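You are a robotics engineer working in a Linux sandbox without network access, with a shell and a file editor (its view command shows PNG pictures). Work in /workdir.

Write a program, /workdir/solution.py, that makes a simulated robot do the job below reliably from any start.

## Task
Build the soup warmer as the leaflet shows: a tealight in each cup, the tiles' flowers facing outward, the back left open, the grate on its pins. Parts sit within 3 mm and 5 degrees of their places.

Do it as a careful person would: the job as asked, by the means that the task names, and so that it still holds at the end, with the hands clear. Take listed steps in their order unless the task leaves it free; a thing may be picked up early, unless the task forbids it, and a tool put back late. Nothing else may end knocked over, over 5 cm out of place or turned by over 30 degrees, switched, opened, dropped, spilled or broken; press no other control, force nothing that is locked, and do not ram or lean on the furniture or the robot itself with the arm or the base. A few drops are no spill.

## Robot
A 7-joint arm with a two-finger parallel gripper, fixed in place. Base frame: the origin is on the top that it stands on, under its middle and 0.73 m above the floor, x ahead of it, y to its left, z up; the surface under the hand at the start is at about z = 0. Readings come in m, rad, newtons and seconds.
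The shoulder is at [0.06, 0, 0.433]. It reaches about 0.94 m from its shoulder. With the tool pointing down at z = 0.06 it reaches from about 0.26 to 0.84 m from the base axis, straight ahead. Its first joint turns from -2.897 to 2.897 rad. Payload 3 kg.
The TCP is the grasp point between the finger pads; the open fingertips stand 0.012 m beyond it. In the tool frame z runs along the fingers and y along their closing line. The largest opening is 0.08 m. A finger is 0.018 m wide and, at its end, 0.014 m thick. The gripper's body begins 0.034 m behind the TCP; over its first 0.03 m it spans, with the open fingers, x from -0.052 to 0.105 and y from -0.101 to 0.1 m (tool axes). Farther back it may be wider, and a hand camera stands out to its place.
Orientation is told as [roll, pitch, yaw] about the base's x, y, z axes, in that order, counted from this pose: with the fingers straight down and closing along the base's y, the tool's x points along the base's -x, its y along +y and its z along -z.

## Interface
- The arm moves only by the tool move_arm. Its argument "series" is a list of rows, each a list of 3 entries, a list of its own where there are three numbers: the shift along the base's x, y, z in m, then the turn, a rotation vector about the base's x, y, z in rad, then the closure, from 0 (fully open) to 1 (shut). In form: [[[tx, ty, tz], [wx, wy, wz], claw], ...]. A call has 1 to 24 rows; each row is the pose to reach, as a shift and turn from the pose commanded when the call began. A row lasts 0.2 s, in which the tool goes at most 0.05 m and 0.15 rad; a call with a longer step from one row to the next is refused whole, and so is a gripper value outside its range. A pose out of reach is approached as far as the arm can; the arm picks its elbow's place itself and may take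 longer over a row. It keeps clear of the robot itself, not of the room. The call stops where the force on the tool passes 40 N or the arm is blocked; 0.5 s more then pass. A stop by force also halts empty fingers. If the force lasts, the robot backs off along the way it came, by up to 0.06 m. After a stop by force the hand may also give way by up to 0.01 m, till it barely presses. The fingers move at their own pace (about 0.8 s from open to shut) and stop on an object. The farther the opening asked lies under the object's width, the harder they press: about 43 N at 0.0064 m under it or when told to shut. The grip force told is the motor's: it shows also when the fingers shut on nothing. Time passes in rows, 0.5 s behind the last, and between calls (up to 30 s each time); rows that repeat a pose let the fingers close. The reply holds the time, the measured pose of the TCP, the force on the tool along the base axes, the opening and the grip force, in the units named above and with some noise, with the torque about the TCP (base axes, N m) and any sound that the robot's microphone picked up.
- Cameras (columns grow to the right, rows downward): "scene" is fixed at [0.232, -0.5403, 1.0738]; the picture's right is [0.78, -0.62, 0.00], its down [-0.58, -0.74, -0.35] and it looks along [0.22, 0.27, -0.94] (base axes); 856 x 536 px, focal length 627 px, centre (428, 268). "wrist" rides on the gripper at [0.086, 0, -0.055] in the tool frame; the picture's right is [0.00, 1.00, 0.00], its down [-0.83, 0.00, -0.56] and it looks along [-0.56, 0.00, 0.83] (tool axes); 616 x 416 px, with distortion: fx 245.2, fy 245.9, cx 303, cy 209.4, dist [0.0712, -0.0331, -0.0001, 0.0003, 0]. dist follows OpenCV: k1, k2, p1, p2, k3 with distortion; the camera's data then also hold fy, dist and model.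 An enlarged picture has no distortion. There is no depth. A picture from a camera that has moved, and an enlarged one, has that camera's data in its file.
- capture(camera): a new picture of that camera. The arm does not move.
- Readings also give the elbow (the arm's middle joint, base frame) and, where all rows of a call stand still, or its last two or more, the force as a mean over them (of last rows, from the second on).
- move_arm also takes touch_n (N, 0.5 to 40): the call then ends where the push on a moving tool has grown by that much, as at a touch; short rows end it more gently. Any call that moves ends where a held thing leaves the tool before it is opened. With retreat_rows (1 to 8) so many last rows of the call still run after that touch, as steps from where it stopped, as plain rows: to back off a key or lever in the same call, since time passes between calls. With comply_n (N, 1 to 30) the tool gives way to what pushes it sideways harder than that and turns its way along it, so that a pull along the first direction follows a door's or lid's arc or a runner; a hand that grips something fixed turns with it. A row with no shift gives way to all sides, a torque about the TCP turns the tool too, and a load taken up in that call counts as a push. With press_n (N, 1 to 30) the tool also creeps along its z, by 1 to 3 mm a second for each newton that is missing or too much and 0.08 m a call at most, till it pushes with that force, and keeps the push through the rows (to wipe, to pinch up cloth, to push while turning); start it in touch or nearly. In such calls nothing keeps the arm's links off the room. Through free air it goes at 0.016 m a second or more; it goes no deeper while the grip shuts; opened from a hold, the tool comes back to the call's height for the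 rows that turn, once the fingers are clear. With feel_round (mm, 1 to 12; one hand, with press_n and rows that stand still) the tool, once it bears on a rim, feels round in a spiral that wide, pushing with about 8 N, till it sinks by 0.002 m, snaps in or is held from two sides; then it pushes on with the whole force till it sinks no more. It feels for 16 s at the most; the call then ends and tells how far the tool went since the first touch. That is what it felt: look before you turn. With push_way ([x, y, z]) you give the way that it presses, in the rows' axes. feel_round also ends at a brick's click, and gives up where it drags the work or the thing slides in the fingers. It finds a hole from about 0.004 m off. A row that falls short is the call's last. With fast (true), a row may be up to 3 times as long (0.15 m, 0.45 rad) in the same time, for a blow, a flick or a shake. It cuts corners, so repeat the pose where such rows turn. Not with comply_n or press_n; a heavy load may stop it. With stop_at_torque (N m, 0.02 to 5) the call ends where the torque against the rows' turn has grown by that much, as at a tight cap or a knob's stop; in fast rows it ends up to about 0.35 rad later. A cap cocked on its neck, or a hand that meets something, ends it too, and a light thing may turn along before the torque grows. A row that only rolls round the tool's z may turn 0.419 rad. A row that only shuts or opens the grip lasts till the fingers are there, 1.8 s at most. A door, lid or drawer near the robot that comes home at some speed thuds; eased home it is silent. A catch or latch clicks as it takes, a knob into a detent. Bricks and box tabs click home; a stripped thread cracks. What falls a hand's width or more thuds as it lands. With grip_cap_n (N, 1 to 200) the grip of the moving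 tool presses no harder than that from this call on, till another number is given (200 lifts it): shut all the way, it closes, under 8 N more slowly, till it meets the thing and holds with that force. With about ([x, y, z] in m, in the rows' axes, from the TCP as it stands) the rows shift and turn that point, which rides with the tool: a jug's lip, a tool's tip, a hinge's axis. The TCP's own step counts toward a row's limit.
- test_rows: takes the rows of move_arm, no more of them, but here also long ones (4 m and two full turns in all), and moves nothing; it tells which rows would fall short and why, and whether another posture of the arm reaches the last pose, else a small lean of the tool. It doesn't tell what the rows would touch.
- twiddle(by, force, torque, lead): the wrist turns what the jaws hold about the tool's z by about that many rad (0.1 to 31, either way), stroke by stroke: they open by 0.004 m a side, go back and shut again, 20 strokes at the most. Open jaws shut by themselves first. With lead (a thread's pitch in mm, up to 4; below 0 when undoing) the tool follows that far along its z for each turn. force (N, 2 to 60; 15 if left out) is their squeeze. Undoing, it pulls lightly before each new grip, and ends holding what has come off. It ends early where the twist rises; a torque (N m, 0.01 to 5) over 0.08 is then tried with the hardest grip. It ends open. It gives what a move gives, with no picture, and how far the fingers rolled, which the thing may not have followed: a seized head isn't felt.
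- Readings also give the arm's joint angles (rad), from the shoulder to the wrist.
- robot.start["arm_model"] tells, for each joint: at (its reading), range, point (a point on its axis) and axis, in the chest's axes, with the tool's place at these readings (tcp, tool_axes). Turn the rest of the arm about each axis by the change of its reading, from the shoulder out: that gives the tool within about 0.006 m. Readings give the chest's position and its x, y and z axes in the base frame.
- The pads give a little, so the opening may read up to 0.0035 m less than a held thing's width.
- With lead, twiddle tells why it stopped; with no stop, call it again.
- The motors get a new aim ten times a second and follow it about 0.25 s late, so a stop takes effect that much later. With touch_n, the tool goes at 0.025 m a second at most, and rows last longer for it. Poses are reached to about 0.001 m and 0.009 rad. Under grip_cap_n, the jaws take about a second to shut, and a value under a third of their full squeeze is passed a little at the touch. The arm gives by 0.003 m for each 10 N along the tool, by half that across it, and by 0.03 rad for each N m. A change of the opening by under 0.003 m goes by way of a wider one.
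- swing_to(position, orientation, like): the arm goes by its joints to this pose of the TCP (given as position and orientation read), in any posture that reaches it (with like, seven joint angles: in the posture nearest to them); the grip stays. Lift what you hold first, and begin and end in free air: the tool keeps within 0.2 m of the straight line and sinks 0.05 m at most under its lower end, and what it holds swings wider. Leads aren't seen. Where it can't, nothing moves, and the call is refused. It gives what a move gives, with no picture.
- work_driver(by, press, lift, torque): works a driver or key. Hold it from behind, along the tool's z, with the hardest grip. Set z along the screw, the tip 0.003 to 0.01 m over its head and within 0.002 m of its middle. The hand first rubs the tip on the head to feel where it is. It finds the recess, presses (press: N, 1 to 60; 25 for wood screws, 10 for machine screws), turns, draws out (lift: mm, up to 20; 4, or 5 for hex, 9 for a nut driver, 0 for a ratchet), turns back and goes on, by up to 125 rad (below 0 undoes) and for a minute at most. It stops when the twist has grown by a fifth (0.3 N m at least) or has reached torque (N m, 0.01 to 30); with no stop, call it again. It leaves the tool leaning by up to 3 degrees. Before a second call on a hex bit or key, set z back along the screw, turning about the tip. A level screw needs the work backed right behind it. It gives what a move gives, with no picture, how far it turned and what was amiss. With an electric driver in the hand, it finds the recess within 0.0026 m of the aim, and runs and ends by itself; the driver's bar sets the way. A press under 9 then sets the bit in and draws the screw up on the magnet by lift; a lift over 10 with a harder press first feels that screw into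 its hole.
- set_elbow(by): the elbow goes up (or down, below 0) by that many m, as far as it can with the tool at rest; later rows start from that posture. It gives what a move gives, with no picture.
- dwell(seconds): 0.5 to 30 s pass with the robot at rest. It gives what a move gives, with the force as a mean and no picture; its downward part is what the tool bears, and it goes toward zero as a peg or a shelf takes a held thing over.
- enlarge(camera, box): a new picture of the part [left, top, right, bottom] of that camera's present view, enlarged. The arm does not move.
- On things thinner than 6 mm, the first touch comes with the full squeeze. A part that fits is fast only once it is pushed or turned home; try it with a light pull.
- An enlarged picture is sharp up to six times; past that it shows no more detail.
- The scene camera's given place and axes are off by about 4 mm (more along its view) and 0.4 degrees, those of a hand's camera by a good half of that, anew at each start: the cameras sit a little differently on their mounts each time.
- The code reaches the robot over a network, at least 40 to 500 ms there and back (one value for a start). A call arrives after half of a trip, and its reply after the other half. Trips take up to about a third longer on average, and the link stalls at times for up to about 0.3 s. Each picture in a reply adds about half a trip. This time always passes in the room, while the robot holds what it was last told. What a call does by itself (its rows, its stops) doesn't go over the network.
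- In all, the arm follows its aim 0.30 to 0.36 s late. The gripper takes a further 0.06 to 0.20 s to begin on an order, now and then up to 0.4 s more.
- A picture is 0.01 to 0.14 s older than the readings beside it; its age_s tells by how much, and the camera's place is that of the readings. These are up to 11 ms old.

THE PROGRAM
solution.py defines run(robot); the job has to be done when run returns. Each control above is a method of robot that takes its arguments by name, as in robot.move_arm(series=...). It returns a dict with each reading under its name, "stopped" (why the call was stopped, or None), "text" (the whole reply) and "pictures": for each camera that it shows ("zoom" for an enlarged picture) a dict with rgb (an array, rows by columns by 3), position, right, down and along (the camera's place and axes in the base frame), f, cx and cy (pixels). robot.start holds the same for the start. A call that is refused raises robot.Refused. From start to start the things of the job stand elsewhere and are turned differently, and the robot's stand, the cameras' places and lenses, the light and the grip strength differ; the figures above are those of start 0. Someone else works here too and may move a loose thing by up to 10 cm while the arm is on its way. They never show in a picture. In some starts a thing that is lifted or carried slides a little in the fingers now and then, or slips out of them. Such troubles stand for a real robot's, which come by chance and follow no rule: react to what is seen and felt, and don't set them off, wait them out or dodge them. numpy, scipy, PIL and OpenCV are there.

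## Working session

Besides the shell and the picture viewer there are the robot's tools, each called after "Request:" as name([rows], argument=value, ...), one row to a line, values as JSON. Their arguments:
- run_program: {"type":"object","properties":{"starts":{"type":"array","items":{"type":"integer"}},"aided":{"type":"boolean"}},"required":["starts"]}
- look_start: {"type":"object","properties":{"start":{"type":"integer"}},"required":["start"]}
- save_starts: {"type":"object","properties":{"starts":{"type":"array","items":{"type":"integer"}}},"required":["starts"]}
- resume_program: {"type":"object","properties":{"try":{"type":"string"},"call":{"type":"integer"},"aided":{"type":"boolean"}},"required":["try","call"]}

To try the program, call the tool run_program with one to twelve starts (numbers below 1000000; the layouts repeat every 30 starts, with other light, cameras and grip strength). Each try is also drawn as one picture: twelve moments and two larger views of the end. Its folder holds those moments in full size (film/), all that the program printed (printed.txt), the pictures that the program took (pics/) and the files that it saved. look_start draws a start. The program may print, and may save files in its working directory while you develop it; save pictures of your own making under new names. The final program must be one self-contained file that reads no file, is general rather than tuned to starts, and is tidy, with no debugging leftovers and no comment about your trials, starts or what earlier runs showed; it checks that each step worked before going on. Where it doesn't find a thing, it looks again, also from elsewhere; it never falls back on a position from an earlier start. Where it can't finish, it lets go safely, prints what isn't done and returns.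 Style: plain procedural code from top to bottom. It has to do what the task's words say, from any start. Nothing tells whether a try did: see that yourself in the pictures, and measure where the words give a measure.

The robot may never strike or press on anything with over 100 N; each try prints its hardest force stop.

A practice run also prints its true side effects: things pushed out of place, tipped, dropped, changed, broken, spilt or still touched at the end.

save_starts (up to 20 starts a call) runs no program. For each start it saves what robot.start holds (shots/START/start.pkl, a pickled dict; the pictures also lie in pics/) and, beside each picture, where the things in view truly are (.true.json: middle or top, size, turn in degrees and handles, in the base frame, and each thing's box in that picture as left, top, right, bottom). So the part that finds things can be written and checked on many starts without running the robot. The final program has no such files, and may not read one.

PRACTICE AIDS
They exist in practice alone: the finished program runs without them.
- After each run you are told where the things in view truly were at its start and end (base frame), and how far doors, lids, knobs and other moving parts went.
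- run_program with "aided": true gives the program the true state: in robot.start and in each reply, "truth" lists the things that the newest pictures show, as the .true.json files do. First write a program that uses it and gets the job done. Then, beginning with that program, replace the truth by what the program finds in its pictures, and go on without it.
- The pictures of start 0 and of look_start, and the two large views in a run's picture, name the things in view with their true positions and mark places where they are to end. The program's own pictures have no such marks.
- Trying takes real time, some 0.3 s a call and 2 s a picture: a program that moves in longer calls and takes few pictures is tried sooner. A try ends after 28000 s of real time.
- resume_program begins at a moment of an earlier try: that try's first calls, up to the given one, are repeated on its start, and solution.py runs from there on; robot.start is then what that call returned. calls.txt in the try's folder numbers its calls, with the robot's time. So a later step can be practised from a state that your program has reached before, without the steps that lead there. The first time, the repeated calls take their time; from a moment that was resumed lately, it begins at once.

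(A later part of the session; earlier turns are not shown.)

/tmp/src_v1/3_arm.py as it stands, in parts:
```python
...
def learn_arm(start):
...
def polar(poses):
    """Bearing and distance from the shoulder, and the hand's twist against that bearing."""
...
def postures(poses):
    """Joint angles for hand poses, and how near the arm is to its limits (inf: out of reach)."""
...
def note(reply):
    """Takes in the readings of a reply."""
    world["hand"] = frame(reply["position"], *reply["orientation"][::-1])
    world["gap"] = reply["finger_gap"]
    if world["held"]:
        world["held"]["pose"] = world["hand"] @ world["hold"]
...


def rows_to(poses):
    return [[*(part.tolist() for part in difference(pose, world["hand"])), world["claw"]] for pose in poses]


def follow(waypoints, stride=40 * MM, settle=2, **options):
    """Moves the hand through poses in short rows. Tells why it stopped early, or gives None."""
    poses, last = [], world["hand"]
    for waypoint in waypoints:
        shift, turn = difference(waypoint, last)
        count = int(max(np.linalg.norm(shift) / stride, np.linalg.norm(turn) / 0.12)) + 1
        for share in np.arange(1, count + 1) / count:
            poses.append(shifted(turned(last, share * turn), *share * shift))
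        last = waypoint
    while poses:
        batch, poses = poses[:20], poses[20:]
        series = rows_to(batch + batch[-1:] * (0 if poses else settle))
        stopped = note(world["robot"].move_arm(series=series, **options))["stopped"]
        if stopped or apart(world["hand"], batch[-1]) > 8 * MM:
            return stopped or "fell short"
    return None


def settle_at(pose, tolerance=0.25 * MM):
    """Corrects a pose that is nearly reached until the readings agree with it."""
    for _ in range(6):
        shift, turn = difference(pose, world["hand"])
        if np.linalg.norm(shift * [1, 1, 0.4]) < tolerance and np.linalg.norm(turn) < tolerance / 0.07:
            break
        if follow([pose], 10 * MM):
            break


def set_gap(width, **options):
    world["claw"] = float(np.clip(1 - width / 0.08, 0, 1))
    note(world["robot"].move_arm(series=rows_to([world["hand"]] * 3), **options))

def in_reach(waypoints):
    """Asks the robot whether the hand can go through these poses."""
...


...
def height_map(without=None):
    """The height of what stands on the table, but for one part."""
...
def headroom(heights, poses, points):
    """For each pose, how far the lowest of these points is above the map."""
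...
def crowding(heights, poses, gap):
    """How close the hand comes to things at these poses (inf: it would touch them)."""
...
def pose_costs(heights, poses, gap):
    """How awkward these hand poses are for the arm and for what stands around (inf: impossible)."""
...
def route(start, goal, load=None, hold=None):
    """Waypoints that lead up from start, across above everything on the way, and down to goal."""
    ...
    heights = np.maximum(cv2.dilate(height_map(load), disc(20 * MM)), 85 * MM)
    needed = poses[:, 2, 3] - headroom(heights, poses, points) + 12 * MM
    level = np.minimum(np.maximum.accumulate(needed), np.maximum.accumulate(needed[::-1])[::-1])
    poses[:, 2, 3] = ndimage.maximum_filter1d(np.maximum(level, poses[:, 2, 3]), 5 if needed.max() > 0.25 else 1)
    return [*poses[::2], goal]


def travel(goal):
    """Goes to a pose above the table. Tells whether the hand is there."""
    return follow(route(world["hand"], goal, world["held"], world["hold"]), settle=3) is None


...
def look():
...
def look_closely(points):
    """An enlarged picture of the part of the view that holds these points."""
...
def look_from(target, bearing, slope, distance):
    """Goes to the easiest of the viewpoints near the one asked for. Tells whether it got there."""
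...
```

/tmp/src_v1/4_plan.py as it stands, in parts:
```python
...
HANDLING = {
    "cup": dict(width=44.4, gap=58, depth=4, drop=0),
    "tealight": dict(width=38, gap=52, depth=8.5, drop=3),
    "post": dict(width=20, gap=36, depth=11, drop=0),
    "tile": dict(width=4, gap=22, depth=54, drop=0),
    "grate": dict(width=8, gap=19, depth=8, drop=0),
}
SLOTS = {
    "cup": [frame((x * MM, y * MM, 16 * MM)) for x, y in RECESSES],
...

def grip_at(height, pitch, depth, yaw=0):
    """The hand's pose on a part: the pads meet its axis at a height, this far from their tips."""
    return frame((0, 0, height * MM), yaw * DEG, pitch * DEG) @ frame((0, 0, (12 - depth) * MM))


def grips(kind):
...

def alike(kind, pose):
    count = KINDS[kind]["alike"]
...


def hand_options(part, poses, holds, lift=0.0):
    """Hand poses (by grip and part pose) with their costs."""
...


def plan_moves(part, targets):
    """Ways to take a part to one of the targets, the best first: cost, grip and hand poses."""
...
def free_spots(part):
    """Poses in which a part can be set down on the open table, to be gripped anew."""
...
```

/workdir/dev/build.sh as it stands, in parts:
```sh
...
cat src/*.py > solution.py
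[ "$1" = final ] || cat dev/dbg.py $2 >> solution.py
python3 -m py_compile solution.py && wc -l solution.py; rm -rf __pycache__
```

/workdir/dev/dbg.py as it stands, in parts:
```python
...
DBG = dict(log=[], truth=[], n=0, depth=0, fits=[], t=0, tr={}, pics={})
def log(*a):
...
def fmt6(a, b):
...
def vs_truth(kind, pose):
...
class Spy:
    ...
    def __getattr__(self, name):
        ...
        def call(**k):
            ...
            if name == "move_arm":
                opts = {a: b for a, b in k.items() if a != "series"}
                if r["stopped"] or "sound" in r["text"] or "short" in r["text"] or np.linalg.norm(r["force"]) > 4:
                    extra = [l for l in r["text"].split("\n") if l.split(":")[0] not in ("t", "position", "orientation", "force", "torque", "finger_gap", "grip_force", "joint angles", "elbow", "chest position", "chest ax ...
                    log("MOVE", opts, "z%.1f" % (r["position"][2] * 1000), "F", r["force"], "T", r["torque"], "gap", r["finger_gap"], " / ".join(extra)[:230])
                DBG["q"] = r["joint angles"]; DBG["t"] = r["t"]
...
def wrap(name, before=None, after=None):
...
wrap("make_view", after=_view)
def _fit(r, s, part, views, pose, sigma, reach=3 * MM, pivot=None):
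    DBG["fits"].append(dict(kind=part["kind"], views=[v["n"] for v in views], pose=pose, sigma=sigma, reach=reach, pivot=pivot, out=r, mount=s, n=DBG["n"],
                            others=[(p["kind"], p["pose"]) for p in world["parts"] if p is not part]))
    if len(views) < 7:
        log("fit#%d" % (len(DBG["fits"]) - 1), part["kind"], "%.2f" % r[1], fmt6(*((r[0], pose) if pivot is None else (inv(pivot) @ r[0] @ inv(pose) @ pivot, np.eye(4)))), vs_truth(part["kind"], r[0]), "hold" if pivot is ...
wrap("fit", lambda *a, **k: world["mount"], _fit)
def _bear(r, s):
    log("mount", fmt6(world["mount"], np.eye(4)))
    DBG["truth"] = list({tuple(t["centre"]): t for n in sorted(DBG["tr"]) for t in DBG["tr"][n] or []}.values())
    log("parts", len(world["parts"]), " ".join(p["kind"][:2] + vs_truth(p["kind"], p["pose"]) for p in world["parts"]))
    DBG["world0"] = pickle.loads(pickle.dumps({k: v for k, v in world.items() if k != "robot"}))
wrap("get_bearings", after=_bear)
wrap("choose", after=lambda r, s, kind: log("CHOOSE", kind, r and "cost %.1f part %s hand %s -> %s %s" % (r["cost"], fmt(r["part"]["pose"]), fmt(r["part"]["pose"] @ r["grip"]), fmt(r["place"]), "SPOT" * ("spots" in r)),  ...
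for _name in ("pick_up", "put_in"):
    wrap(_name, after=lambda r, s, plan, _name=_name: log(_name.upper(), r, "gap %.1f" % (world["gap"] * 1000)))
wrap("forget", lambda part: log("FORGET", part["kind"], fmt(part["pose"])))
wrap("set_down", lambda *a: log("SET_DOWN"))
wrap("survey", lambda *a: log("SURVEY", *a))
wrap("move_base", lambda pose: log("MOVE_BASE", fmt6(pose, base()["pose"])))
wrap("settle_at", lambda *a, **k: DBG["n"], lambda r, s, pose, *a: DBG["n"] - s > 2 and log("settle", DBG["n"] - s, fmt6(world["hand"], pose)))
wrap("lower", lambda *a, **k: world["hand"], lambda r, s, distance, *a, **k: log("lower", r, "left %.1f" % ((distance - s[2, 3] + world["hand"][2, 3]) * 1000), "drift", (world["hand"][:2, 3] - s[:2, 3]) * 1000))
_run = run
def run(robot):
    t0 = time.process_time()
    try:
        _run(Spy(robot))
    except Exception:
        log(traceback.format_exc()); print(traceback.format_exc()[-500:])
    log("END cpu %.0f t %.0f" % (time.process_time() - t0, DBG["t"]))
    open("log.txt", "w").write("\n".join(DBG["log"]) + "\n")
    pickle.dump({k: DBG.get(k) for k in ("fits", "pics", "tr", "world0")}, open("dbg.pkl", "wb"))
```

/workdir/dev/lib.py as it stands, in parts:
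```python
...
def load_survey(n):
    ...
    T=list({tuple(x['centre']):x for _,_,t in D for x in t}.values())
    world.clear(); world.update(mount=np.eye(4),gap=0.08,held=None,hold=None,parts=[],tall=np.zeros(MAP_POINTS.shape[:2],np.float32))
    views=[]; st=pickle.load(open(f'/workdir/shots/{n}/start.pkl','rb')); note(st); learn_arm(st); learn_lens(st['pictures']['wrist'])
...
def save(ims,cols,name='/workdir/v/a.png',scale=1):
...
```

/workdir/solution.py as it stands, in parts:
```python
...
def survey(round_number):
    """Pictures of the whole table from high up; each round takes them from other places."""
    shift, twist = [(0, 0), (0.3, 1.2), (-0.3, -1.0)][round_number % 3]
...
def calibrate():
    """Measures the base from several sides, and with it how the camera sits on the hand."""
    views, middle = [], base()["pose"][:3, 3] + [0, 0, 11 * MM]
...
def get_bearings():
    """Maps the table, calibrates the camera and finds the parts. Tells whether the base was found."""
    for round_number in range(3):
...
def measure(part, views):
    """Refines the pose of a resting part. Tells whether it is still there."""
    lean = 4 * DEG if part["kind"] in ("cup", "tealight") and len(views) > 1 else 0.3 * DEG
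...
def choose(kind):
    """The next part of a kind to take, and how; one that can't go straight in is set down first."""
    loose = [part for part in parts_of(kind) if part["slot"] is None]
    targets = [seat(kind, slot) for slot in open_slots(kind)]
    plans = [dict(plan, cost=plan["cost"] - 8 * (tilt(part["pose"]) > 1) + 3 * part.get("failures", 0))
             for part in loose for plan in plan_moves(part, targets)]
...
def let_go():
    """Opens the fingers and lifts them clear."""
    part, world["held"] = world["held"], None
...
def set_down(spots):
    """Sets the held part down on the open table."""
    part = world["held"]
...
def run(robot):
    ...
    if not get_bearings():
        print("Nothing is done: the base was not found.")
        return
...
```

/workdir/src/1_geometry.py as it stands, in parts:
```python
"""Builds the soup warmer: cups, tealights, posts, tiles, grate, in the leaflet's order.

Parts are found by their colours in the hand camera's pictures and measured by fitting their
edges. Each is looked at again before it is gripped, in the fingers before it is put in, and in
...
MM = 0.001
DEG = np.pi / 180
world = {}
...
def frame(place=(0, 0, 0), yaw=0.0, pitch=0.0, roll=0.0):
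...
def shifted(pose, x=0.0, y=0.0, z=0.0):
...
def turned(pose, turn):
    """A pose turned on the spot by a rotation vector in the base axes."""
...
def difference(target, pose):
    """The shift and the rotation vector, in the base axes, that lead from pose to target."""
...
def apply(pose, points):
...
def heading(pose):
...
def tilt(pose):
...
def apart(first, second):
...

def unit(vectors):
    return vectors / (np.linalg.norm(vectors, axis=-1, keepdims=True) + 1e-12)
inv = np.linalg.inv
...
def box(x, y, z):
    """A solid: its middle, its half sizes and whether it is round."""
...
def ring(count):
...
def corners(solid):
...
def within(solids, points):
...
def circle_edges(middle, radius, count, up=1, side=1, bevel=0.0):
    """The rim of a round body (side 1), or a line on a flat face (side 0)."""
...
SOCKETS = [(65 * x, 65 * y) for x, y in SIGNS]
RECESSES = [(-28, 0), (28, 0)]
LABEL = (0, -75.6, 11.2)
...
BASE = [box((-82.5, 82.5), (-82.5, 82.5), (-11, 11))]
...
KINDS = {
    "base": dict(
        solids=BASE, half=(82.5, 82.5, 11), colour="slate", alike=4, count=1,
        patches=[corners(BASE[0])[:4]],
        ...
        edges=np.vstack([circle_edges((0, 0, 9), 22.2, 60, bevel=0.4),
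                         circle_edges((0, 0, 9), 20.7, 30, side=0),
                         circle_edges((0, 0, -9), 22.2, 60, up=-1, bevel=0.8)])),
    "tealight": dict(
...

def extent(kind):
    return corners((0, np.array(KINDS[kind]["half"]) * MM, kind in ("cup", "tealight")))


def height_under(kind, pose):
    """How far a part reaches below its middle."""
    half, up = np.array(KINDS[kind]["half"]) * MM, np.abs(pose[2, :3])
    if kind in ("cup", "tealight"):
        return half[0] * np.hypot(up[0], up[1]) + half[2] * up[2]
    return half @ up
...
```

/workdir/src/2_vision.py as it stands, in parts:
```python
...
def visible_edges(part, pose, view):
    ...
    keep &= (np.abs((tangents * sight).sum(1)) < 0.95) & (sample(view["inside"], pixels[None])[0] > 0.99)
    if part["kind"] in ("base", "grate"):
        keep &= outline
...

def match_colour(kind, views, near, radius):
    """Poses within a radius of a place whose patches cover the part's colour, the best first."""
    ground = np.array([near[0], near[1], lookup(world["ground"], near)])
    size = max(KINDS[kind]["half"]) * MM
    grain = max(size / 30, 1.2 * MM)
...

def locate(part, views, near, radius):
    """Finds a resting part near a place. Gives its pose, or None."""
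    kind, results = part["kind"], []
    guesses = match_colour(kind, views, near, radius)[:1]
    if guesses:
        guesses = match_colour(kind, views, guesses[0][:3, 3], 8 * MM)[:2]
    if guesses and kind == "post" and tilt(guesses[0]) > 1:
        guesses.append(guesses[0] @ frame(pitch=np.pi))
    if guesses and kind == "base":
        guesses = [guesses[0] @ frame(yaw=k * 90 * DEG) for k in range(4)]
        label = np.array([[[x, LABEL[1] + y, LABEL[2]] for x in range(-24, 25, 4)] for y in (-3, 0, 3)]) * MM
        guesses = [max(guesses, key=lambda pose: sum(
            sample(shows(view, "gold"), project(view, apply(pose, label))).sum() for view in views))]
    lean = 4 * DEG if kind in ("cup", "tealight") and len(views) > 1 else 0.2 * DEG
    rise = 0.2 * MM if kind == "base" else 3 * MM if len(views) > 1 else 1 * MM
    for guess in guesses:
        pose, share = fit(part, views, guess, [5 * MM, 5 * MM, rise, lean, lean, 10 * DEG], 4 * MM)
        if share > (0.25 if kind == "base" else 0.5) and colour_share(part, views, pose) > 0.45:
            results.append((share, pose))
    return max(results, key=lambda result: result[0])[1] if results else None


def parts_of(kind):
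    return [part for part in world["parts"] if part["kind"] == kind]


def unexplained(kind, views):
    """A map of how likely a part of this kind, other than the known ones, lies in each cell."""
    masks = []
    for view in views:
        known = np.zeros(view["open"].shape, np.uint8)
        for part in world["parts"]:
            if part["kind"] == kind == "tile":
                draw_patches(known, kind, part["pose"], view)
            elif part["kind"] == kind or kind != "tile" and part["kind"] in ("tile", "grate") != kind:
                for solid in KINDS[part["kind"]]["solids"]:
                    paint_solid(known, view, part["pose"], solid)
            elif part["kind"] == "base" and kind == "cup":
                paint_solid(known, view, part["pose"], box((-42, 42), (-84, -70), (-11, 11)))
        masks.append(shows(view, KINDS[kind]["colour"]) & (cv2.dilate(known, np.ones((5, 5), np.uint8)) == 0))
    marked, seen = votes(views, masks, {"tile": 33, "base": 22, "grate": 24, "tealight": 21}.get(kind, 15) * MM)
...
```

```bash
cd /workdir && python3 - <<'E'
def sub(path, old, new, count=1):
    s=open(path).read()
    assert old in s, (path, old[:60])
    open(path,'w').write(s.replace(old,new,count))
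g='src/1_geometry.py'
sub(g,"""                         circle_edges((0, 0, 9), 20.7, 30, side=0),
""","")
sub(g,"""def extent(kind):
    return corners((0, np.array(KINDS[kind]["half"]) * MM, kind in ("cup", "tealight")))
""","""ROUND = ("cup", "tealight")

# Where the parts belong, in the frame of the base and in the leaflet's order.
SLOTS = {
    "cup": [frame((x * MM, y * MM, 15.5 * MM)) for x, y in RECESSES],
    "tealight": [frame((x * MM, y * MM, 24 * MM)) for x, y in RECESSES],
    "post": [frame((x * MM, y * MM, 36.5 * MM)) for x, y in SOCKETS],
    "tile": [frame(yaw=yaw * DEG) @ frame((0, -65 * MM, 36 * MM)) for yaw in (0, 90, -90)],
    "grate": [frame((0, 0, 69.5 * MM))],
}


def extent(kind, margin=0.0):
    return corners((0, np.array(KINDS[kind]["half"]) * MM + margin, kind in ROUND))


def alike(kind, pose):
    count = KINDS[kind]["alike"]
    return [pose @ frame(yaw=k * 2 * np.pi / count) for k in range(count)]
""")
sub(g,'    if kind in ("cup", "tealight"):\n        return half[0]','    if kind in ROUND:\n        return half[0]')
sub(g,"""def unit(vectors):""","""def askew(first, second):
    return np.linalg.norm(difference(first, second)[1])


def unit(vectors):""")
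sub(g,"\n\n\nROUND = ","\nROUND = ")
v='src/2_vision.py'
sub(v,'if part["kind"] in ("base", "grate"):','if part["kind"] in ("base", "grate", "cup"):')
s=open(v).read()
s=s[:s.index("def locate(")]
s+='''def locate(part, views, near, radius):
    """Finds a resting part near a place. Gives its pose, or None."""
    kind, results = part["kind"], []
    guesses = match_colour(kind, views, near, radius)[:1]
    if guesses:
        guesses = match_colour(kind, views, guesses[0][:3, 3], 8 * MM)[:2]
    if guesses and kind == "post" and tilt(guesses[0]) > 1:
        guesses.append(guesses[0] @ frame(pitch=np.pi))
    if guesses and kind == "base":
        guesses = [label_in_front(part, views, fit_resting(part, views, guesses[0], 8 * MM)[0])]
    elif kind != "base" and parts_of("base"):
        guesses += [pose for pose in seats(kind).values() if np.linalg.norm(pose[:2, 3] - near[:2]) < radius]
    for guess in guesses:
        pose, share = fit_resting(part, views, guess)
        if share > (0.25 if kind == "base" else 0.55) and colour_share(part, views, pose) > 0.45:
            results.append((share, pose))
    return max(results, key=lambda result: result[0])[1] if results else None


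def fit_resting(part, views, pose, reach=4 * MM):
    """Fits a part that rests on something; a round one may lean on the edge of a mat."""
    kind, several = part["kind"], len(views) > 1
    lean = 4 * DEG if kind in ROUND and several else 0.05 * DEG if kind == "base" else 0.5 * DEG
    rise = 0.05 * MM if kind == "base" else 2 * MM if several else 0.7 * MM
    return fit(part, views, pose, [reach, reach, rise, lean, lean, 1e-4 if kind in ROUND else 6 * DEG], reach)


def label_in_front(part, views, pose):
    """The base's pose, turned by right angles so that its front is where the label shows."""
    label = np.array([[[x, LABEL[1] + y, LABEL[2]] for x in range(-24, 25, 4)] for y in (-3, 0, 3)]) * MM
    poses = alike("base", pose)
    scores = [sum(sample(shows(view, "gold"), project(view, apply(pose, label))).sum() for view in views)
              - askew(pose, part.get("pose", pose)) for pose in poses]
    return poses[np.argmax(scores)]


# ---------------------------------------------------------------- the list of parts

def parts_of(kind):
    return [part for part in world["parts"] if part["kind"] == kind]


def loose(kind):
    return [part for part in parts_of(kind) if part["slot"] is None and part is not world["held"]]


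def missing(kind):
    return KINDS[kind]["count"] - len(parts_of(kind))


def base():
    return parts_of("base")[0]


def seats(kind):
    """The poses of the places that are still free for a kind, by their numbers."""
    taken = [part["slot"] for part in parts_of(kind)]
    return {slot: base()["pose"] @ pose for slot, pose in enumerate(SLOTS[kind]) if slot not in taken}


def take_seat(part):
    """Counts a part as built in if it was measured in a free place. Tells whether it was."""
    for slot, seat in seats(part["kind"]).items():
        skew = min(askew(part["pose"], pose) for pose in alike(part["kind"], seat))
        if apart(part["pose"], seat) < 2.5 * MM and (tilt(part["pose"]) if part["kind"] in ROUND else skew) < 4.5 * DEG:
            part.update(slot=slot, pose=seat)
    return part["slot"] is not None


def lose(part):
    """Strikes a part off the list, and notes where to look for it."""
    world["parts"] = [other for other in world["parts"] if other is not part]
    world["lost"].append(part)


def unexplained(kind, views):
    """A map of how likely a part of this kind, other than the known ones, lies in each cell."""
    masks = []
    for view in views:
        known = np.zeros(view["open"].shape, np.uint8)
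        for part in world["parts"]:
            if kind == "tile":
                if part["kind"] == "tile":
                    draw_patches(known, kind, part["pose"], view)
            elif part["kind"] in (kind, "tile", "grate"):
                for solid in KINDS[part["kind"]]["solids"]:
                    paint_solid(known, view, part["pose"], solid)
            elif part["kind"] == "base" and kind == "cup":
                paint_solid(known, view, part["pose"], box((-42, 42), (-84, -70), (-11, 11)))
        masks.append(shows(view, KINDS[kind]["colour"]) & (cv2.dilate(known, np.ones((5, 5), np.uint8)) == 0))
    height = {"tile": 33, "base": 22, "grate": 24, "tealight": 21}.get(kind, 15) * MM
    blur = {"base": 36, "grate": 36, "cup": 12, "tealight": 10}.get(kind, 6) * MM
    marked, seen = votes(views, masks, height)
    likely = marked / (seen + 0.3) * (3 if kind == "tile" else 1) * (world["tall"] == 0)
    likely[(MAP_POINTS[..., 0] < -0.1) | (np.linalg.norm(MAP_POINTS, axis=2) > 0.98)] = 0
    paint(likely, cells(corners(PLINTH) * [0.9, 1.12, 1]), 0)
    return cv2.GaussianBlur(likely, (0, 0), blur / CELL)


def discover(kind, views):
    """Adds the missing parts of a kind that the pictures show. Gives the places that stay in doubt."""
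    size, doubts = 14 * MM if kind == "tile" else max(KINDS[kind]["half"][0], 18) * MM, []
    likely, tried = None, np.zeros(MAP_POINTS.shape[:2], np.uint8)
    while views and missing(kind) and len(doubts) < 4:
        likely = (unexplained(kind, views) if likely is None else likely) * (1 - tried)
        if likely.max() < 0.15:
            break
        near = MAP_POINTS[np.unravel_index(likely.argmax(), likely.shape)]
        paint(tried, cells(near + 1.6 * size * ring(12)[:, :2]), 1)
        part = dict(kind=kind, slot=None, failures=0)
        part["pose"] = locate(part, views, near, max(size, 36 * MM))
        if part["pose"] is None or any(apart(part["pose"], other["pose"]) < 15 * MM for other in parts_of(kind)):
            doubts.append(near)
        else:
            world["parts"].append(part)
            likely = None
            if kind != "base":
                take_seat(part)
    return doubts
'''
open(v,'w').write(s)
sub(v,'''    ground = np.array([near[0], near[1], lookup(world["ground"], near)])
''','''    ground = np.array([near[0], near[1], ground_height(kind, near)])
''')
sub(v,'''def match_colour(''','''def ground_height(kind, place):
    """The height of the table, the mat or the base, whichever a part at this place lies on."""
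    for part in parts_of("base") if kind != "base" else ():
        if within(BASE, apply(inv(part["pose"]), [[*place[:2], 11 * MM]]))[0]:
            return 22 * MM
    return lookup(world["ground"], place)


def match_colour(''')
a='src/3_arm.py'
sub(a,'''    world["gap"] = reply["finger_gap"]
''','''    world["gap"] = reply["finger_gap"]
''')
s=open(a).read()
i,j=s.index("def rows_to("),s.index("def in_reach(")
s=s[:i]+'''def rows_to(poses):
    """The rows that lead through these poses; their turns go on smoothly past half a circle."""
    rows, last = [], np.zeros(3)
    for pose in poses:
        shift, turn = difference(pose, world["hand"])
        last = min(turn, turn - 2 * np.pi * unit(turn), key=lambda option: np.linalg.norm(option - last))
        rows.append([shift.tolist(), last.tolist(), world["claw"]])
    return rows


def follow(waypoints, stride=42 * MM, settle=2, **options):
    """Moves the hand through poses in short rows. Tells whether it got to the last one."""
    poses, last = [], world["hand"]
    for waypoint in waypoints:
        shift, turn = difference(waypoint, last)
        count = int(max(np.linalg.norm(shift) / stride, np.linalg.norm(turn) / 0.125)) + 1
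        for share in np.arange(1, count + 1) / count:
            poses.append(shifted(turned(last, share * turn), *share * shift))
        last = waypoint
    while poses:
        batch, poses = poses[:24 - settle], poses[24 - settle:]
        series = rows_to(batch + batch[-1:] * (0 if poses else settle))
        stopped = note(world["robot"].move_arm(series=series, **options))["stopped"]
        if stopped or apart(world["hand"], batch[-1]) > 5 * MM or askew(world["hand"], batch[-1]) > 0.02 + DEG:
            return False
    return True


def ask_gap(width):
    """Sets the opening of the fingers for the moves to come."""
    world["claw"] = float(np.clip(1 - width / 0.08, 0, 1))


'''+s[j:]
open(a,'w').write(s)
sub(a,'''    needed = poses[:, 2, 3] - headroom(heights, poses, points) + 12 * MM''','''    needed = poses[:, 2, 3] - headroom(heights, poses, points) + (22 if load else 12) * MM''')
sub(a,'''    return [*poses[::2], goal]''','''    return [shifted(start, z=z * MM) for z in (3, 12) if start[2, 3] + 20 * MM < poses[0, 2, 3]] + [*poses[::2], goal]''')
sub(a,'''world["held"], world["hold"]), settle=3) is None''','''world["held"], world["hold"]))''')
p='src/4_plan.py'
s=open(p).read()
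i,j=s.index("SLOTS = {"),s.index("\n\ndef grip_at")
s=s[:i]+s[j:]
i,j=s.index("def alike("),s.index("def hand_options")
s=s[:i]+s[j:]
open(p,'w').write(s)
E
cat > src/5_job.py <<'E'


# ---------------------------------------------------------------- finding things

SURVEY = [(1.5, 0.3, 0.45), (0.75, 0.3, 0.45), (0, 0.3, 0.45), (-0.8, 0.3, 0.4),
          (-0.6, 0.54, 0.2), (0, 0.54, 0.2), (0.6, 0.54, 0.2)]
LOOSE = ("grate", "post", "cup", "tile", "tealight")


def survey():
    """Pictures of the whole table from high up; each round takes them from other places."""
    shift, twist = [(0, 0), (0.3, 1.2), (-0.3, -1.0)][world["surveys"] % 3]
    world["surveys"] += 1
    views = []
    for bearing, radius, pitch in SURVEY:
        place = world["arm"]["points"][0] + radius * frame(yaw=bearing + shift)[:3, 0]
        travel(frame((*place[:2], 0.42), bearing + shift + twist, 0.3 if twist else pitch))
        views.append(make_view(world["robot"].capture(camera="wrist")["pictures"]["wrist"]))
    return views


def look_around(place, bearing, slope=52 * DEG, distance=0.27):
    """Pictures of a place on the table from two sides."""
    target = np.array([place[0], place[1], 25 * MM])
    return [look() for turn in (-28, 28) if look_from(target, bearing + turn * DEG, slope, distance)]


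def move_base(pose):
    for part in world["parts"]:
        if part["slot"] is not None:
            part["pose"] = pose @ inv(base()["pose"]) @ part["pose"]
    base()["pose"] = pose


def calibrate():
    """Measures the base from several sides, and with it how the camera sits on the hand."""
    views, middle = [], base()["pose"][:3, 3] + [0, 0, 11 * MM]
    for turn, slope, distance in ((0, 55, 0.26), (-80, 65, 0.2), (90, 75, 0.22), (170, 55, 0.24)):
        if look_from(middle, polar(base()["pose"])[0] + turn * DEG, slope * DEG, distance):
            views.append(look_closely(apply(base()["pose"], extent("base"))))
    if len(views) < 2:
        return False
    pose, sigma = base()["pose"], [0.01, 0.01, 0.02 * MM, 2e-4, 2e-4, 0.1] + [5 * MM] * 3 + [0.01] * 3
    for reach in (8 * MM, 2 * MM):
        pose, share = fit(base(), views, pose, sigma, reach)
    move_base(label_in_front(base(), views, pose))
    return share > 0.75


def check_base(view):
    """Keeps track of the base, and looks for it if it is not in its place. Tells whether it was."""
    pose, share = fit(base(), [view], base()["pose"], [MM, MM, 0.02 * MM, 2e-4, 2e-4, 0.01], 3 * MM)
    if share < 0.6:
        near = base()["pose"][:3, 3]
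        pose = locate(base(), look_around(near, polar(frame(near))[0], 68 * DEG, 0.33), near, 0.12)
    if pose is not None:
        move_base(pose)
    return share >= 0.6


def measure(part, views):
    """Refines the pose of a resting part. Tells whether it is still there."""
    pose, share = fit_resting(part, views, part["pose"])
    if share < 0.65:
        pose = locate(part, views, part["pose"][:2, 3], 25 * MM)
    if pose is not None:
        part["pose"] = pose
    return pose is not None


def find_missing(views):
    """Looks for missing parts in these pictures, then closely where one was last seen or may lie."""
    doubts = {kind: discover(kind, views) for kind in LOOSE}
    for kind in LOOSE:
        places = [(part["pose"][:2, 3], None) for part in world["lost"] if part["kind"] == kind]
        if kind == "tile":
            places += [(tile["pose"][:2, 3], heading(tile["pose"]) + 90 * DEG) for tile in loose(kind)[:2]]
        for place, bearing in (places + [(place, None) for place in doubts[kind]])[:4]:
            if missing(kind):
                closer = look_around(place, polar(frame((*place, 0)))[0] if bearing is None else bearing)
                for part in loose(kind):
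                    if np.linalg.norm(part["pose"][:2, 3] - place) < 0.1 and len(closer) > 1:
                        measure(part, closer)
                discover(kind, closer)
    world["lost"] = []


def get_bearings():
    """Maps the table, calibrates the camera and finds the parts. Tells whether the base was found."""
    while world["surveys"] < 3:
        views = survey()
        world.update(parts=[], tall=np.zeros_like(world["tall"]), mount=np.eye(4))
        learn_wood(views)
        map_mats(views)
        discover("base", views)
        map_tall_things(views)
        if parts_of("base") and calibrate():
            map_mats(views)
            map_holders(views)
            map_tall_things(views)
            find_missing([cover_tall_things(view) for view in views])
            return True
    return False


def take_stock(view):
    """Strikes off the loose parts whose places a picture shows bare, and adds those it shows anew."""
    for kind in LOOSE:
        for part in loose(kind):
            if colour_share(part, [view], part["pose"], ["wood", "blue"]) > 0.55:
                lose(part)
        discover(kind, [view])


# ---------------------------------------------------------------- picking and placing

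def first_in_reach(plans):
    for plan in sorted(plans, key=lambda plan: plan["cost"])[:12]:
        part, pick = plan["part"], plan["part"]["pose"] @ plan["grip"]
        above = shifted(plan["place"], z=(HANDLING[part["kind"]]["depth"] + 40) * MM)
        way = route(world["hand"], pick)
        onward = route(pick, above, part, inv(plan["grip"]))
        if in_reach(way[::3] + way[-2:] + onward[2::3] + [above, plan["place"]]):
            return plan
    return None


def choose(kind):
    """The next part of a kind to take, and how; one that can't go straight in is set down first."""
    plan = first_in_reach([dict(plan, cost=plan["cost"] - 8 * (tilt(part["pose"]) > 1) + 3 * part["failures"])
                           for part in loose(kind) for plan in plan_moves(part, seats(kind).values())])
    for part in loose(kind):
        if plan is None:
            spots = free_spots(part)
            plan = first_in_reach([dict(plan, spots=spots) for plan in plan_moves(part, spots)])
    return plan


def holding():
    return abs(world["gap"] / MM - HANDLING[world["held"]["kind"]]["width"] + 1.2) < 3


def lower_to(pose, stride, force, settle=0):
    """Lines the hand up over a pose and lowers it until it touches. Gives the height that is left."""
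    follow([shifted(pose, z=world["hand"][2, 3] - pose[2, 3]), pose], stride, settle, touch_n=force)
    return world["hand"][2, 3] - pose[2, 3]


def sight(plan):
    """Looks at a part from above and again from close by. Tells whether it lies as planned."""
    part, kind = plan["part"], plan["part"]["kind"]
    planned, views = part["pose"], []
    for clearance in (80 * MM, 24 * MM):
        hover = part["pose"] @ plan["grip"]
        hover[2, 3] = planned[2, 3] + height_under(kind, planned) + clearance
        if not (follow([hover]) if views else travel(hover)):
            part["failures"] += 1
            return False
        views.append(look_closely(apply(part["pose"], extent(kind, 6 * MM))) if views else look())
        if len(views) == 1:
            take_stock(views[0])
        if not any(other is part for other in world["parts"]):
            return False
        if not measure(part, views):
            lose(part)
            return False
        if apart(part["pose"], planned) > 8 * MM or askew(part["pose"], planned) > 10 * DEG:
            return False
    return not take_seat(part)


def pick_up(plan):
    """Goes to a part and grips it. Tells whether the fingers hold it."""
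    part, gap = plan["part"], HANDLING[plan["part"]["kind"]]["gap"] * MM
    ask_gap(gap)
    if not sight(plan):
        return False
    pick = part["pose"] @ plan["grip"]
    part["failures"] += 1
    if not np.isfinite(crowding(height_map(part), pick[None], gap)[0]):
        return False
    if lower_to(pick, 4 * MM, 6, settle=1) > 2.5 * MM:
        follow([shifted(world["hand"], z=40 * MM)])
        return False
    hold = inv(plan["grip"])
    hold[[0, 2], 3] = (inv(world["hand"]) @ part["pose"])[[0, 2], 3]
    ask_gap(0)
    follow([world["hand"]])
    world.update(held=part, hold=hold)
    if not holding():
        let_go()
    return world["held"] is not None


def let_go():
    """Opens the fingers and lifts them clear."""
    ask_gap(HANDLING[world["held"]["kind"]]["gap"] * MM)
    world["held"] = None
    follow([shifted(world["hand"], z=z * MM) for z in (0, 0, 0, 5, 15, 30, 70)], 25 * MM)


def measure_hold():
    """Measures how the part sits in the fingers, where it may have slid. Tells whether it was seen."""
    part = world["held"]
    around = apply(part["pose"], extent(part["kind"], 4 * MM))
    view = look_closely(np.vstack([around, around - [0, 0, 14 * MM]]))
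    hand, sigma = view["hand"], [1.5 * MM, 0.3 * MM, 1.5 * MM, 0.4 * DEG, 2 * DEG, 0.4 * DEG]
    down = unit(hand[2, :3] * [-1, 0, -1])
    best, best_share = fit(part, [view], hand @ world["hold"], sigma, 2.5 * MM, hand)
    for turn in (0, -8, 8, -18, 18):
        for slide in (0, 4, 8, 12, 16, 21, -4, -9) if best_share < 0.8 else ():
            start = hand @ frame(down * slide * MM, pitch=turn * DEG) @ world["hold"]
            pose, share = fit(part, [view], start, sigma, 2.5 * MM, hand)
            if share > best_share + 0.02:
                best, best_share = pose, share
    if best_share > 0.65:
        world["hold"], part["pose"] = inv(hand) @ best, best
    return best_share > 0.65


def best_place(targets):
    """For the part as it is held: the easiest of its poses on these targets, or None."""
    part = world["held"]
    ends = [pose for target in targets for pose in alike(part["kind"], target)]
    hands, costs = hand_options(part, ends, [inv(world["hold"])], (HANDLING[part["kind"]]["drop"] + 1) * MM)
    costs = costs[0] + [30 * np.linalg.norm((hand - world["hand"])[:2, 3]) + 4 * askew(hand, world["hand"])
                        for hand in hands[0]]
    return ends[costs.argmin()] if np.isfinite(costs.min()) else None


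def insert(target):
    """Lowers the held part into its seat, feeling for the way if it catches. Tells whether it is in."""
    kind = world["held"]["kind"]
    depth, slack = HANDLING[kind]["depth"] * MM, (HANDLING[kind]["drop"] + 2) * MM
    planned = target @ inv(world["hold"])
    ready = shifted(planned, z=depth + (12 if kind == "tile" else 4) * MM)
    if lower_to(ready, 5 * MM, 6, settle=2) > 2 * MM or not holding() or not measure_hold():
        return False
    place = target @ inv(world["hold"])
    if apart(place, planned) > 2.5 * MM:
        return False
    if lower_to(shifted(place, z=-2 * MM), 2 * MM, 12) - 2 * MM > slack and holding():
        note(world["robot"].move_arm(series=rows_to([world["hand"]] * 12), press_n=12, feel_round=3,
                                     push_way=[0, 0, -1]))
    return holding() and world["hand"][2, 3] - place[2, 3] < slack


def check_seat(part, seat):
    """Looks whether a part that was let go sits in its place; if not, it counts as loose again."""
    view = look_closely(apply(seat, extent(part["kind"], 8 * MM)))
    part["pose"], share = fit(part, [view], seat, [MM, MM, MM, 2 * DEG, 2 * DEG, 2 * DEG], 3 * MM)
    if share < 0.65 or not take_seat(part):
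        part["pose"] = seat
        if measure(part, look_around(seat[:3, 3], polar(seat)[0], 60 * DEG, 0.22)):
            take_seat(part)
        else:
            lose(part)


def put_in(plan):
    """Carries the held part to its seat, lines it up by sight, lowers it and lets it go."""
    part, kind = plan["part"], plan["part"]["kind"]
    rise = (HANDLING[kind]["depth"] + 40) * MM
    above = shifted(plan["place"], z=rise)
    for _ in range(6):
        if apart(above, world["hand"]) > 2 * MM or askew(above, world["hand"]) > 2 * DEG:
            travel(above)
        if not holding():
            return
        in_place = check_base(look())
        target = best_place(seats(kind).values()) if holding() and measure_hold() else None
        if target is None:
            return
        above = shifted(target @ inv(world["hold"]), z=rise)
        if in_place and np.linalg.norm((above - world["hand"])[:2, 3]) < 10 * MM and askew(above, world["hand"]) < 8 * DEG:
            if insert(target):
                let_go()
                return check_seat(part, target)
            follow([shifted(world["hand"], z=above[2, 3] - world["hand"][2, 3])], 15 * MM)


def set_down(spots):
    """Sets the held part down on the open table."""
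    part = world["held"]
    for _ in range(2):
        target = best_place(spots)
        travel(shifted((spots[0] if target is None else target) @ inv(world["hold"]), z=30 * MM))
        if not holding():
            return
        hold = world["hold"]
        if not measure_hold() or apart(hold, world["hold"]) + 0.05 * askew(hold, world["hold"]) < 2 * MM:
            break
    lower_to(shifted(world["hand"], z=-45 * MM), 2 * MM, 4)
    if holding():
        let_go()
        part["pose"][2, 3] = height_under(part["kind"], part["pose"])


def build():
    """Puts in one part after the other, as long as there is one to be found and a way to take it."""
    for _ in range(48):
        kind = next((kind for kind in SLOTS if seats(kind)), None)
        if kind is None:
            return
        if world["lost"]:
            find_missing([])
            continue
        unseen = any(missing(kind) for kind in LOOSE) and world["surveys"] < 2
        plan = None if unseen else choose(kind)
        if plan is None:
            if world["surveys"] >= 4:
                return
            find_missing([cover_tall_things(view) for view in survey()])
        elif pick_up(plan):
            if "spots" not in plan:
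                put_in(plan)
            if world["held"] and holding():
                set_down(plan.get("spots") or free_spots(plan["part"]))
            if world["held"]:
                lose(world["held"])
                let_go()


def run(robot):
    empty = np.zeros(MAP_POINTS.shape[:2], np.float32)
    world.update(robot=robot, parts=[], lost=[], held=None, hold=None, claw=0.0, mount=np.eye(4), surveys=0,
                 ground=empty, holders=empty, tall=empty + 0.3)
    note(robot.start)
    learn_arm(robot.start)
    learn_lens(robot.start["pictures"]["wrist"])
    if not get_bearings():
        print("Nothing is done: the base was not found.")
        return
    build()
    follow([shifted(world["hand"], z=0.1)])
    for kind in SLOTS:
        if seats(kind):
            print(f"Not done: {len(seats(kind))} of {len(SLOTS[kind])} {kind}s are not in place.")
E
cat dev/tsurvey.py dev/tplan.py
```

```text
exec(open('/workdir/dev/lib.py').read())
def report(T):
    o=''
    for p in world['parts']:
        t=min([t for t in T if p['kind'] in t['name']],key=lambda t:np.linalg.norm(t['centre']-p['pose'][:3,3]))
        per=360 if p['kind']=='base' else 360/KINDS[p['kind']]['alike']
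        e=np.round((p['pose'][:3,3]-t['centre'])*1000).astype(int)
        o+=' %s%d,%d,%d'%(p['kind'][:2],*e)+('' if per==15 else '/%d'%((heading(p['pose'])/DEG-t['yaw']+per/2)%per-per/2))+('L' if tilt(p['pose'])>1 else '')
    return o
def map_image():
    im=np.dstack([world['ground']*20000,world['holders']*12000,world['tall']*400]).astype(np.uint8)
    for p in world['parts']:
        for s in KINDS[p['kind']]['solids']: paint(im,cells(apply(p['pose'],corners(s))),(255,255,255))
    cv2.polylines(im,[cells(corners(PLINTH)[:4]).astype(np.int32)],True,(255,255,0),2)
    return cv2.resize(im[::-1],None,fx=.6,fy=.6,interpolation=cv2.INTER_AREA)
if __name__=='__main__':
  ims=[]
  for n in [int(a) for a in sys.argv[1:]] or (0,9,12,13,14,17,21,24):
    views,T=load_survey(n); t0=time.time()
    learn_wood(views); map_mats(views)
    discover('base',views)
    b=parts_of('base')[0]
    b['pose'],s=fit(b,views,b['pose'],[5e-3,5e-3,2e-4,1e-3,1e-3,.1]+[.002]*3+[.005]*3,4e-3)
    map_mats(views); map_holders(views); map_tall_things(views); t1=time.time()
    views=[cover_tall_things(v) for v in views]
    for k in ('grate','post','cup','tile','tealight'): discover(k,views)
    print(n,len(world['parts']),'%.1f %.1fs'%(t1-t0,time.time()-t1),world['mount'][:3,3]*1000,'%.2f'%s,report(T))
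    ims.append(map_image()); pickle.dump(world,open(f'/tmp/w{n}.pkl','wb'))
  save(ims,4)
exec(open('/workdir/dev/lib.py').read())
def truth_world(n):
    s=pickle.load(open(f'/workdir/shots/{n}/start.pkl','rb'))
    T={}
    for f in glob.glob(f'/workdir/shots/{n}/pics/*.true.json'):
        for t in json.load(open(f))['things']: T[tuple(t['centre'])]=t
    Z=np.zeros(MAP_POINTS.shape[:2],np.float32)
    world.clear(); world.update(mount=np.eye(4),gap=0.08,parts=[],tall=Z.copy(),ground=Z.copy(),holders=Z.copy(),held=None,hold=None)
    learn_arm(s); return list(T.values())
if __name__=='__main__':
    for n in (17,24,6):
        for t in truth_world(n):
            if 'tile' not in t['name'] and 'tea' not in t['name']: print(n,t['name'],t['centre'],t['size'],t['yaw'],t['tilt'])
```

```bash
cd /workdir && python3 - <<'E'
s=open('dev/dbg.py').read()
i=s.index('def _fit(')
s=s[:i]+'''def _fit(r, s, part, views, pose, sigma, reach=3 * MM, pivot=None):
    if DBG.get("quiet") == "hold": return
    DBG["fits"].append(dict(kind=part["kind"], views=[v["n"] for v in views], pose=pose, sigma=sigma, reach=reach, pivot=pivot, out=r, mount=s, n=DBG["n"],
                            others=[(p["kind"], p["pose"]) for p in world["parts"] if p is not part]))
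    if not DBG.get("quiet"):
        log("fit#%d" % (len(DBG["fits"]) - 1), part["kind"], "%.2f" % r[1], fmt6(r[0], pose), vs_truth(part["kind"], r[0]))
wrap("fit", lambda *a, **k: world["mount"], _fit)
def _disc0(kind, views):
    DBG["quiet"] = True
    DBG.setdefault("states", []).append(("discover", DBG["n"], kind, [v["n"] for v in views], pickle.loads(pickle.dumps(world["parts"]))))
    return list(world["parts"])
def _disc(r, s, kind, views):
    DBG["quiet"] = False
    new = [p for p in world["parts"] if not any(p is o for o in s)]
    if len(views) < 7 and (new or r): log("DISCOVER", kind, [v["n"] for v in views], [fmt(p["pose"]) + vs_truth(kind, p["pose"]) for p in new], "doubts", np.round(r, 2).tolist())
wrap("discover", _disc0, _disc)
def _hold0():
    DBG["quiet"] = "hold"; DBG["best"] = 0
    return world["hold"]
def _hold(r, s):
    DBG["quiet"] = False
    part = world["held"]
    DBG["fits"].append(dict(kind=part["kind"], views=[DBG["pic"]], pose=world["hand"] @ s, pivot=world["hand"], out=(part["pose"], DBG["best"]), mount=world["mount"], n=DBG["n"],
                            others=[(p["kind"], p["pose"]) for p in world["parts"] if p is not part]))
    d = world["hold"] @ inv(s)
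    log("HOLD#%d" % (len(DBG["fits"]) - 1), part["kind"], r, "%.2f" % DBG["best"], (world["hold"] - s)[:3, 3] * 1000, Rotation.from_matrix(d[:3, :3]).as_rotvec() / DEG, vs_truth(part["kind"], part["pose"]))
wrap("measure_hold", _hold0, _hold)
wrap("fit", after=lambda r, s, *a, **k: DBG.update(best=max(DBG.get("best", 0), r[1])))
def _bear(r, s):
    log("mount", fmt6(world["mount"], np.eye(4)))
    DBG["truth"] = list({tuple(t["centre"]): t for n in sorted(DBG["tr"]) for t in DBG["tr"][n] or []}.values())
    log("parts", len(world["parts"]), " ".join(p["kind"][:2] + vs_truth(p["kind"], p["pose"]) for p in world["parts"]))
    DBG["world0"] = pickle.loads(pickle.dumps({k: v for k, v in world.items() if k != "robot"}))
wrap("get_bearings", after=_bear)
def _choose(r, s, kind):
    DBG.setdefault("states", []).append(("choose", DBG["n"], kind, world["hand"], pickle.loads(pickle.dumps(world["parts"]))))
    log("CHOOSE", kind, r and "cost %.1f part %s hand %s -> %s %s" % (r["cost"], fmt(r["part"]["pose"]), fmt(r["part"]["pose"] @ r["grip"]), fmt(r["place"]), "SPOT" * ("spots" in r)), "t%d" % DBG["t"], np.array(DBG["q"]))
wrap("choose", after=_choose)
for _name in ("sight", "pick_up", "insert"):
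    wrap(_name, after=lambda r, s, plan, _name=_name: (not r or _name == "pick_up") and log(_name.upper(), r, "gap %.1f" % (world["gap"] * 1000)))
wrap("check_seat", after=lambda r, s, part, seat: log("SEAT", part["kind"], part["slot"]))
wrap("lose", lambda part: log("LOSE", part["kind"], fmt(part["pose"])))
wrap("set_down", lambda *a: log("SET_DOWN"))
wrap("survey", lambda *a: log("SURVEY", *a))
wrap("look_around", lambda place, *a: log("LOOK_AROUND", np.array(place) * 1000))
wrap("look_from", after=lambda r, s, *a: r or log("LOOK_FROM failed"))
wrap("lower_to", after=lambda r, s, pose, stride, force, **k: log("lower f%d" % force, "left %.1f" % (r * 1000), "off", (world["hand"] - pose)[:2, 3] * 1000, "%.1f" % (askew(world["hand"], pose) / DEG)))
_run = run
def run(robot):
    t0 = time.process_time()
    try:
        _run(Spy(robot))
    except Exception:
        log(traceback.format_exc()); print(traceback.format_exc()[-500:])
    log("END cpu %.0f t %.0f" % (time.process_time() - t0, DBG["t"]))
    open("log.txt", "w").write("\\n".join(DBG["log"]) + "\\n")
    pickle.dump({k: DBG.get(k) for k in ("fits", "pics", "tr", "world0", "states", "moves")}, open("dbg.pkl", "wb"))
'''
s=s.replace('''                opts = {a: b for a, b in k.items() if a != "series"}
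''','''                opts = {a: b for a, b in k.items() if a != "series"}
                DBG.setdefault("moves", []).append((DBG["n"], k, {a: b for a, b in r.items() if a not in ("pictures", "truth")}))
''')
s=s.replace('''" / ".join(extra)[:230])''','''" / ".join(extra).replace("the force on the tool changed by as much as was asked", "touch").split("; the commanded")[0][:260])''')
s=s.replace('''or np.linalg.norm(r["force"]) > 4:''','''or "heard" in r["text"] or "press_n" in k or np.linalg.norm(r["force"]) > 6:''')
open('dev/dbg.py','w').write(s)
s=open('dev/lib.py').read()
s=s.replace("held=None,hold=None,parts=[],tall","held=None,hold=None,parts=[],lost=[],tall")
open('dev/lib.py','w').write(s)
E
cat > dev/tplan.py <<'E'
exec(open('/workdir/dev/lib.py').read())
def fmt(p): return "(%.0f %.0f %.0f y%.0f t%.0f)" % (*(p[:3, 3] * 1000), heading(p) / DEG, tilt(p) / DEG)
in_reach=lambda w:True
def dry():
    o=[]
    for _ in range(20):
        kind = next((kind for kind in SLOTS if seats(kind) and loose(kind)), None)
        if kind is None: break
        t0=time.time(); plan=choose(kind)
        if plan is None: o.append('%s NONE %s'%(kind,[fmt(p['pose']) for p in loose(kind)])); [world['parts'].remove(p) for p in []]; world['parts']=[p for p in world['parts'] if p['kind']!=kind or p['slot'] is not None]; continue
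        part=plan['part']; pick=part['pose']@plan['grip']
        o.append('%s%.1f t%.0f/%.0f%s'%(kind[:2],plan['cost'],tilt(pick)/DEG,tilt(plan['place'])/DEG,' SPOT'*('spots' in plan)))
        part['pose']=plan['place']@inv(plan['grip']); world['hand']=shifted(plan['place'],z=.07)
        if 'spots' not in plan: part['pose'][2,3]-=HANDLING[kind]['drop']*MM; assert take_seat(part)
    return ' | '.join(o)
if __name__=='__main__':
    for n in sys.argv[1:]:
        world.clear(); world.update(pickle.load(open(f'/tmp/w{n}.pkl','rb'))); t0=time.time(); print(n,dry(),'%.0fs'%(time.time()-t0))
E
python3 dev/tsurvey.py 0 9 12 13 14 21 && python3 dev/tplan.py 0 9 12 13 14 21
```

```text
0 12 3.1 13.8s [-2.2  3.2 -7.4] 0.95  ba1,-1,0/0 gr1,-1,0/0 po0,-3,-1/-44L po1,-3,-2/2 po0,-1,-1/0 po0,-2,0/-1 cu0,-4,-3 cu2,-2,-1 ti3,-6,-2/3 ti2,-3,0/0 te2,-3,-2 te1,-2,-2
9 13 2.5 13.2s [-1.1  1.3  2.1] 0.96  ba0,0,0/0 gr0,0,-1/0 po0,1,-1/0 po0,0,-1/0 po0,0,-1/-1 po0,0,-2/0 cu2,0,-1 cu1,0,-1 ti0,0,0/0 ti0,1,1/0 ti0,0,1/0 te0,1,0 te0,1,0
12 13 2.6 14.0s [-1.2 -0.3 -6.9] 0.96  ba1,0,0/0 gr1,1,-1/0 po0,0,-1/3 po1,0,-1/-2 po1,0,-1/0 po1,0,-1/1 cu1,1,0 cu1,2,0 ti2,1,-2/1 ti2,1,-1/0 ti2,1,0/0 te1,0,-2 te1,0,-1
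13 13 2.7 12.9s [ 0.8 -0.9 -0.1] 0.96  ba0,1,0/0 gr0,0,-1/0 po0,1,-1/0 po0,0,-1/-2 po0,1,-1/2 po0,0,-1/0 cu1,0,-1 cu0,1,0 ti1,2,-2/0 ti1,2,-1/0 ti1,1,-1/0 te0,0,0 te-1,0,0
14 12 2.6 13.1s [ 0.1  0.2 -5.4] 0.94  ba0,0,0/0 gr0,0,-2/0 po1,0,-2/1 po1,0,-1/-1 po0,0,-2/-2 po1,0,-2/1 cu2,0,-1 cu1,-2,-1 ti0,0,2/0 ti0,0,0/0 te0,0,-1 te0,1,-1
21 12 2.5 13.2s [-0.9  3.2 -3.7] 0.93  ba2,0,0/0 gr1,-1,-2/0 po2,0,-2/0 po2,0,-1/-3 po2,-1,0/-2 po1,0,-2/0 cu3,-1,1 cu4,0,1 ti2,-1,0/0 ti2,0,3/0 te2,0,0 te2,0,0
0 cu0.2 t6/0 | cu1.1 t9/18 | te0.0 t1/0 | te1.0 t10/10 | po0.0 t0/0 | po0.8 t18/18 | po1.8 t26/26 | post NONE ['(469 -282 9 y144 t90)'] | ti0.0 t0/0 | ti0.1 t0/0 | gr0.8 t0/0 8s
9 cu0.0 t5/0 | cu0.0 t7/0 | te0.0 t0/0 | te0.0 t0/0 | po0.0 t0/0 | po0.0 t0/0 | po1.5 t26/26 | po2.0 t26/26 | ti0.2 t0/0 | ti0.3 t10/10 | ti0.2 t10/10 | gr0.3 t10/10 12s
12 cu0.0 t7/0 | cu0.2 t7/0 | te0.0 t1/0 | te0.0 t1/0 | po0.0 t0/0 | po0.0 t0/0 | po0.8 t18/18 | po2.3 t0/0 | ti0.2 t1/0 | ti0.2 t0/0 | ti0.1 t0/0 | gr0.0 t0/0 11s
13 cu0.2 t4/10 | cu1.1 t11/18 | te0.2 t1/0 | tealight NONE ['(810 296 16 y0 t0)'] | po0.0 t0/0 | po0.0 t0/0 | po0.6 t18/18 | po1.2 t18/18 | ti0.3 t10/10 | ti0.6 t10/10 | ti1.2 t26/26 | gr0.0 t0/0 11s
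14 cu0.0 t7/0 | cu0.6 t16/18 | te0.0 t1/0 | te0.9 t0/0 | po0.0 t0/0 | po0.7 t18/18 | po1.0 t18/18 | po1.2 t26/26 | ti0.2 t0/0 | ti0.1 t0/0 | gr0.1 t0/0 10s
21 cu0.2 t13/10 | cu0.5 t4/10 | te0.2 t10/10 | te0.6 t10/10 | po0.0 t0/0 | po0.2 t0/0 | po1.0 t26/26 | po1.8 t35/35 | ti0.3 t0/0 | ti0.3 t10/10 | gr0.7 t10/10 10s
```

```bash
cd /workdir && cat > dev/t5.py <<'E'
exec(open('/workdir/dev/tplan.py').read().split("if __name__")[0])
np.set_printoptions(precision=1,linewidth=250)
ims=[]
for n,kind,sel in ((0,'post',lambda p:tilt(p['pose'])>1),(13,'tealight',lambda p:p['pose'][0,3]>.8)):
    world.clear(); world.update(pickle.load(open(f'/tmp/w{n}.pkl','rb')))
    part=[p for p in parts_of(kind) if sel(p)][0]
    hands=np.array(alike(kind,part['pose']))[None]@np.array(grips(kind))[:,None]
    H=height_map(part); flat=hands.reshape(-1,4,4)
    cr=crowding(H,flat,HANDLING[kind]['gap']*MM).reshape(hands.shape[:2]); st=postures(flat)[1].reshape(hands.shape[:2])
    pc=pose_costs(H,flat,HANDLING[kind]['gap']*MM).reshape(hands.shape[:2])
    print(n,'crowd',np.isfinite(cr).sum(1),'reach',np.isfinite(st).sum(1),'both',np.isfinite(cr+st).sum(1),'all',np.isfinite(pc).sum(1))
    c=cells(part['pose'][:2,3]).astype(int); im=np.clip(H[c[1]-100:c[1]+100,c[0]-100:c[0]+100][::-1]**.5*480,0,255).astype(np.uint8)
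    im=cv2.applyColorMap(im,cv2.COLORMAP_TURBO)[...,::-1].copy(); cv2.circle(im,(100,100),3,(255,255,255),-1); ims.append(im)
    sp=free_spots(part); print([fmt(s) for s in sp],len(plan_moves(part,sp)),len(plan_moves(part,seats(kind).values())))
save(ims,2,scale=2.5)
E
python3 dev/t5.py
```

```text
0 crowd [0 0 0 0 0 0 0 0 0 0 0 0 0 0 0 0 0 0 0 0 0 0 0] reach [0 0 0 0 0 0 0 0 0 0 1 1 2 2 2 0 0 0 0 0 1 1 2] both [0 0 0 0 0 0 0 0 0 0 0 0 0 0 0 0 0 0 0 0 0 0 0] all [0 0 0 0 0 0 0 0 0 0 0 0 0 0 0 0 0 0 0 0 0 0 0]
['(380 -384 36 y-50 t0)', '(380 -384 10 y-50 t90)', '(380 -384 10 y-15 t90)', '(380 -384 10 y-85 t90)'] 0 0
13 crowd [2 0 0 0 0 0 0] reach [0 2 2 6 8 6 8] both [0 0 0 0 0 0 0] all [0 0 0 0 0 0 0]
['(424 356 8 y44 t0)'] 0 0
```

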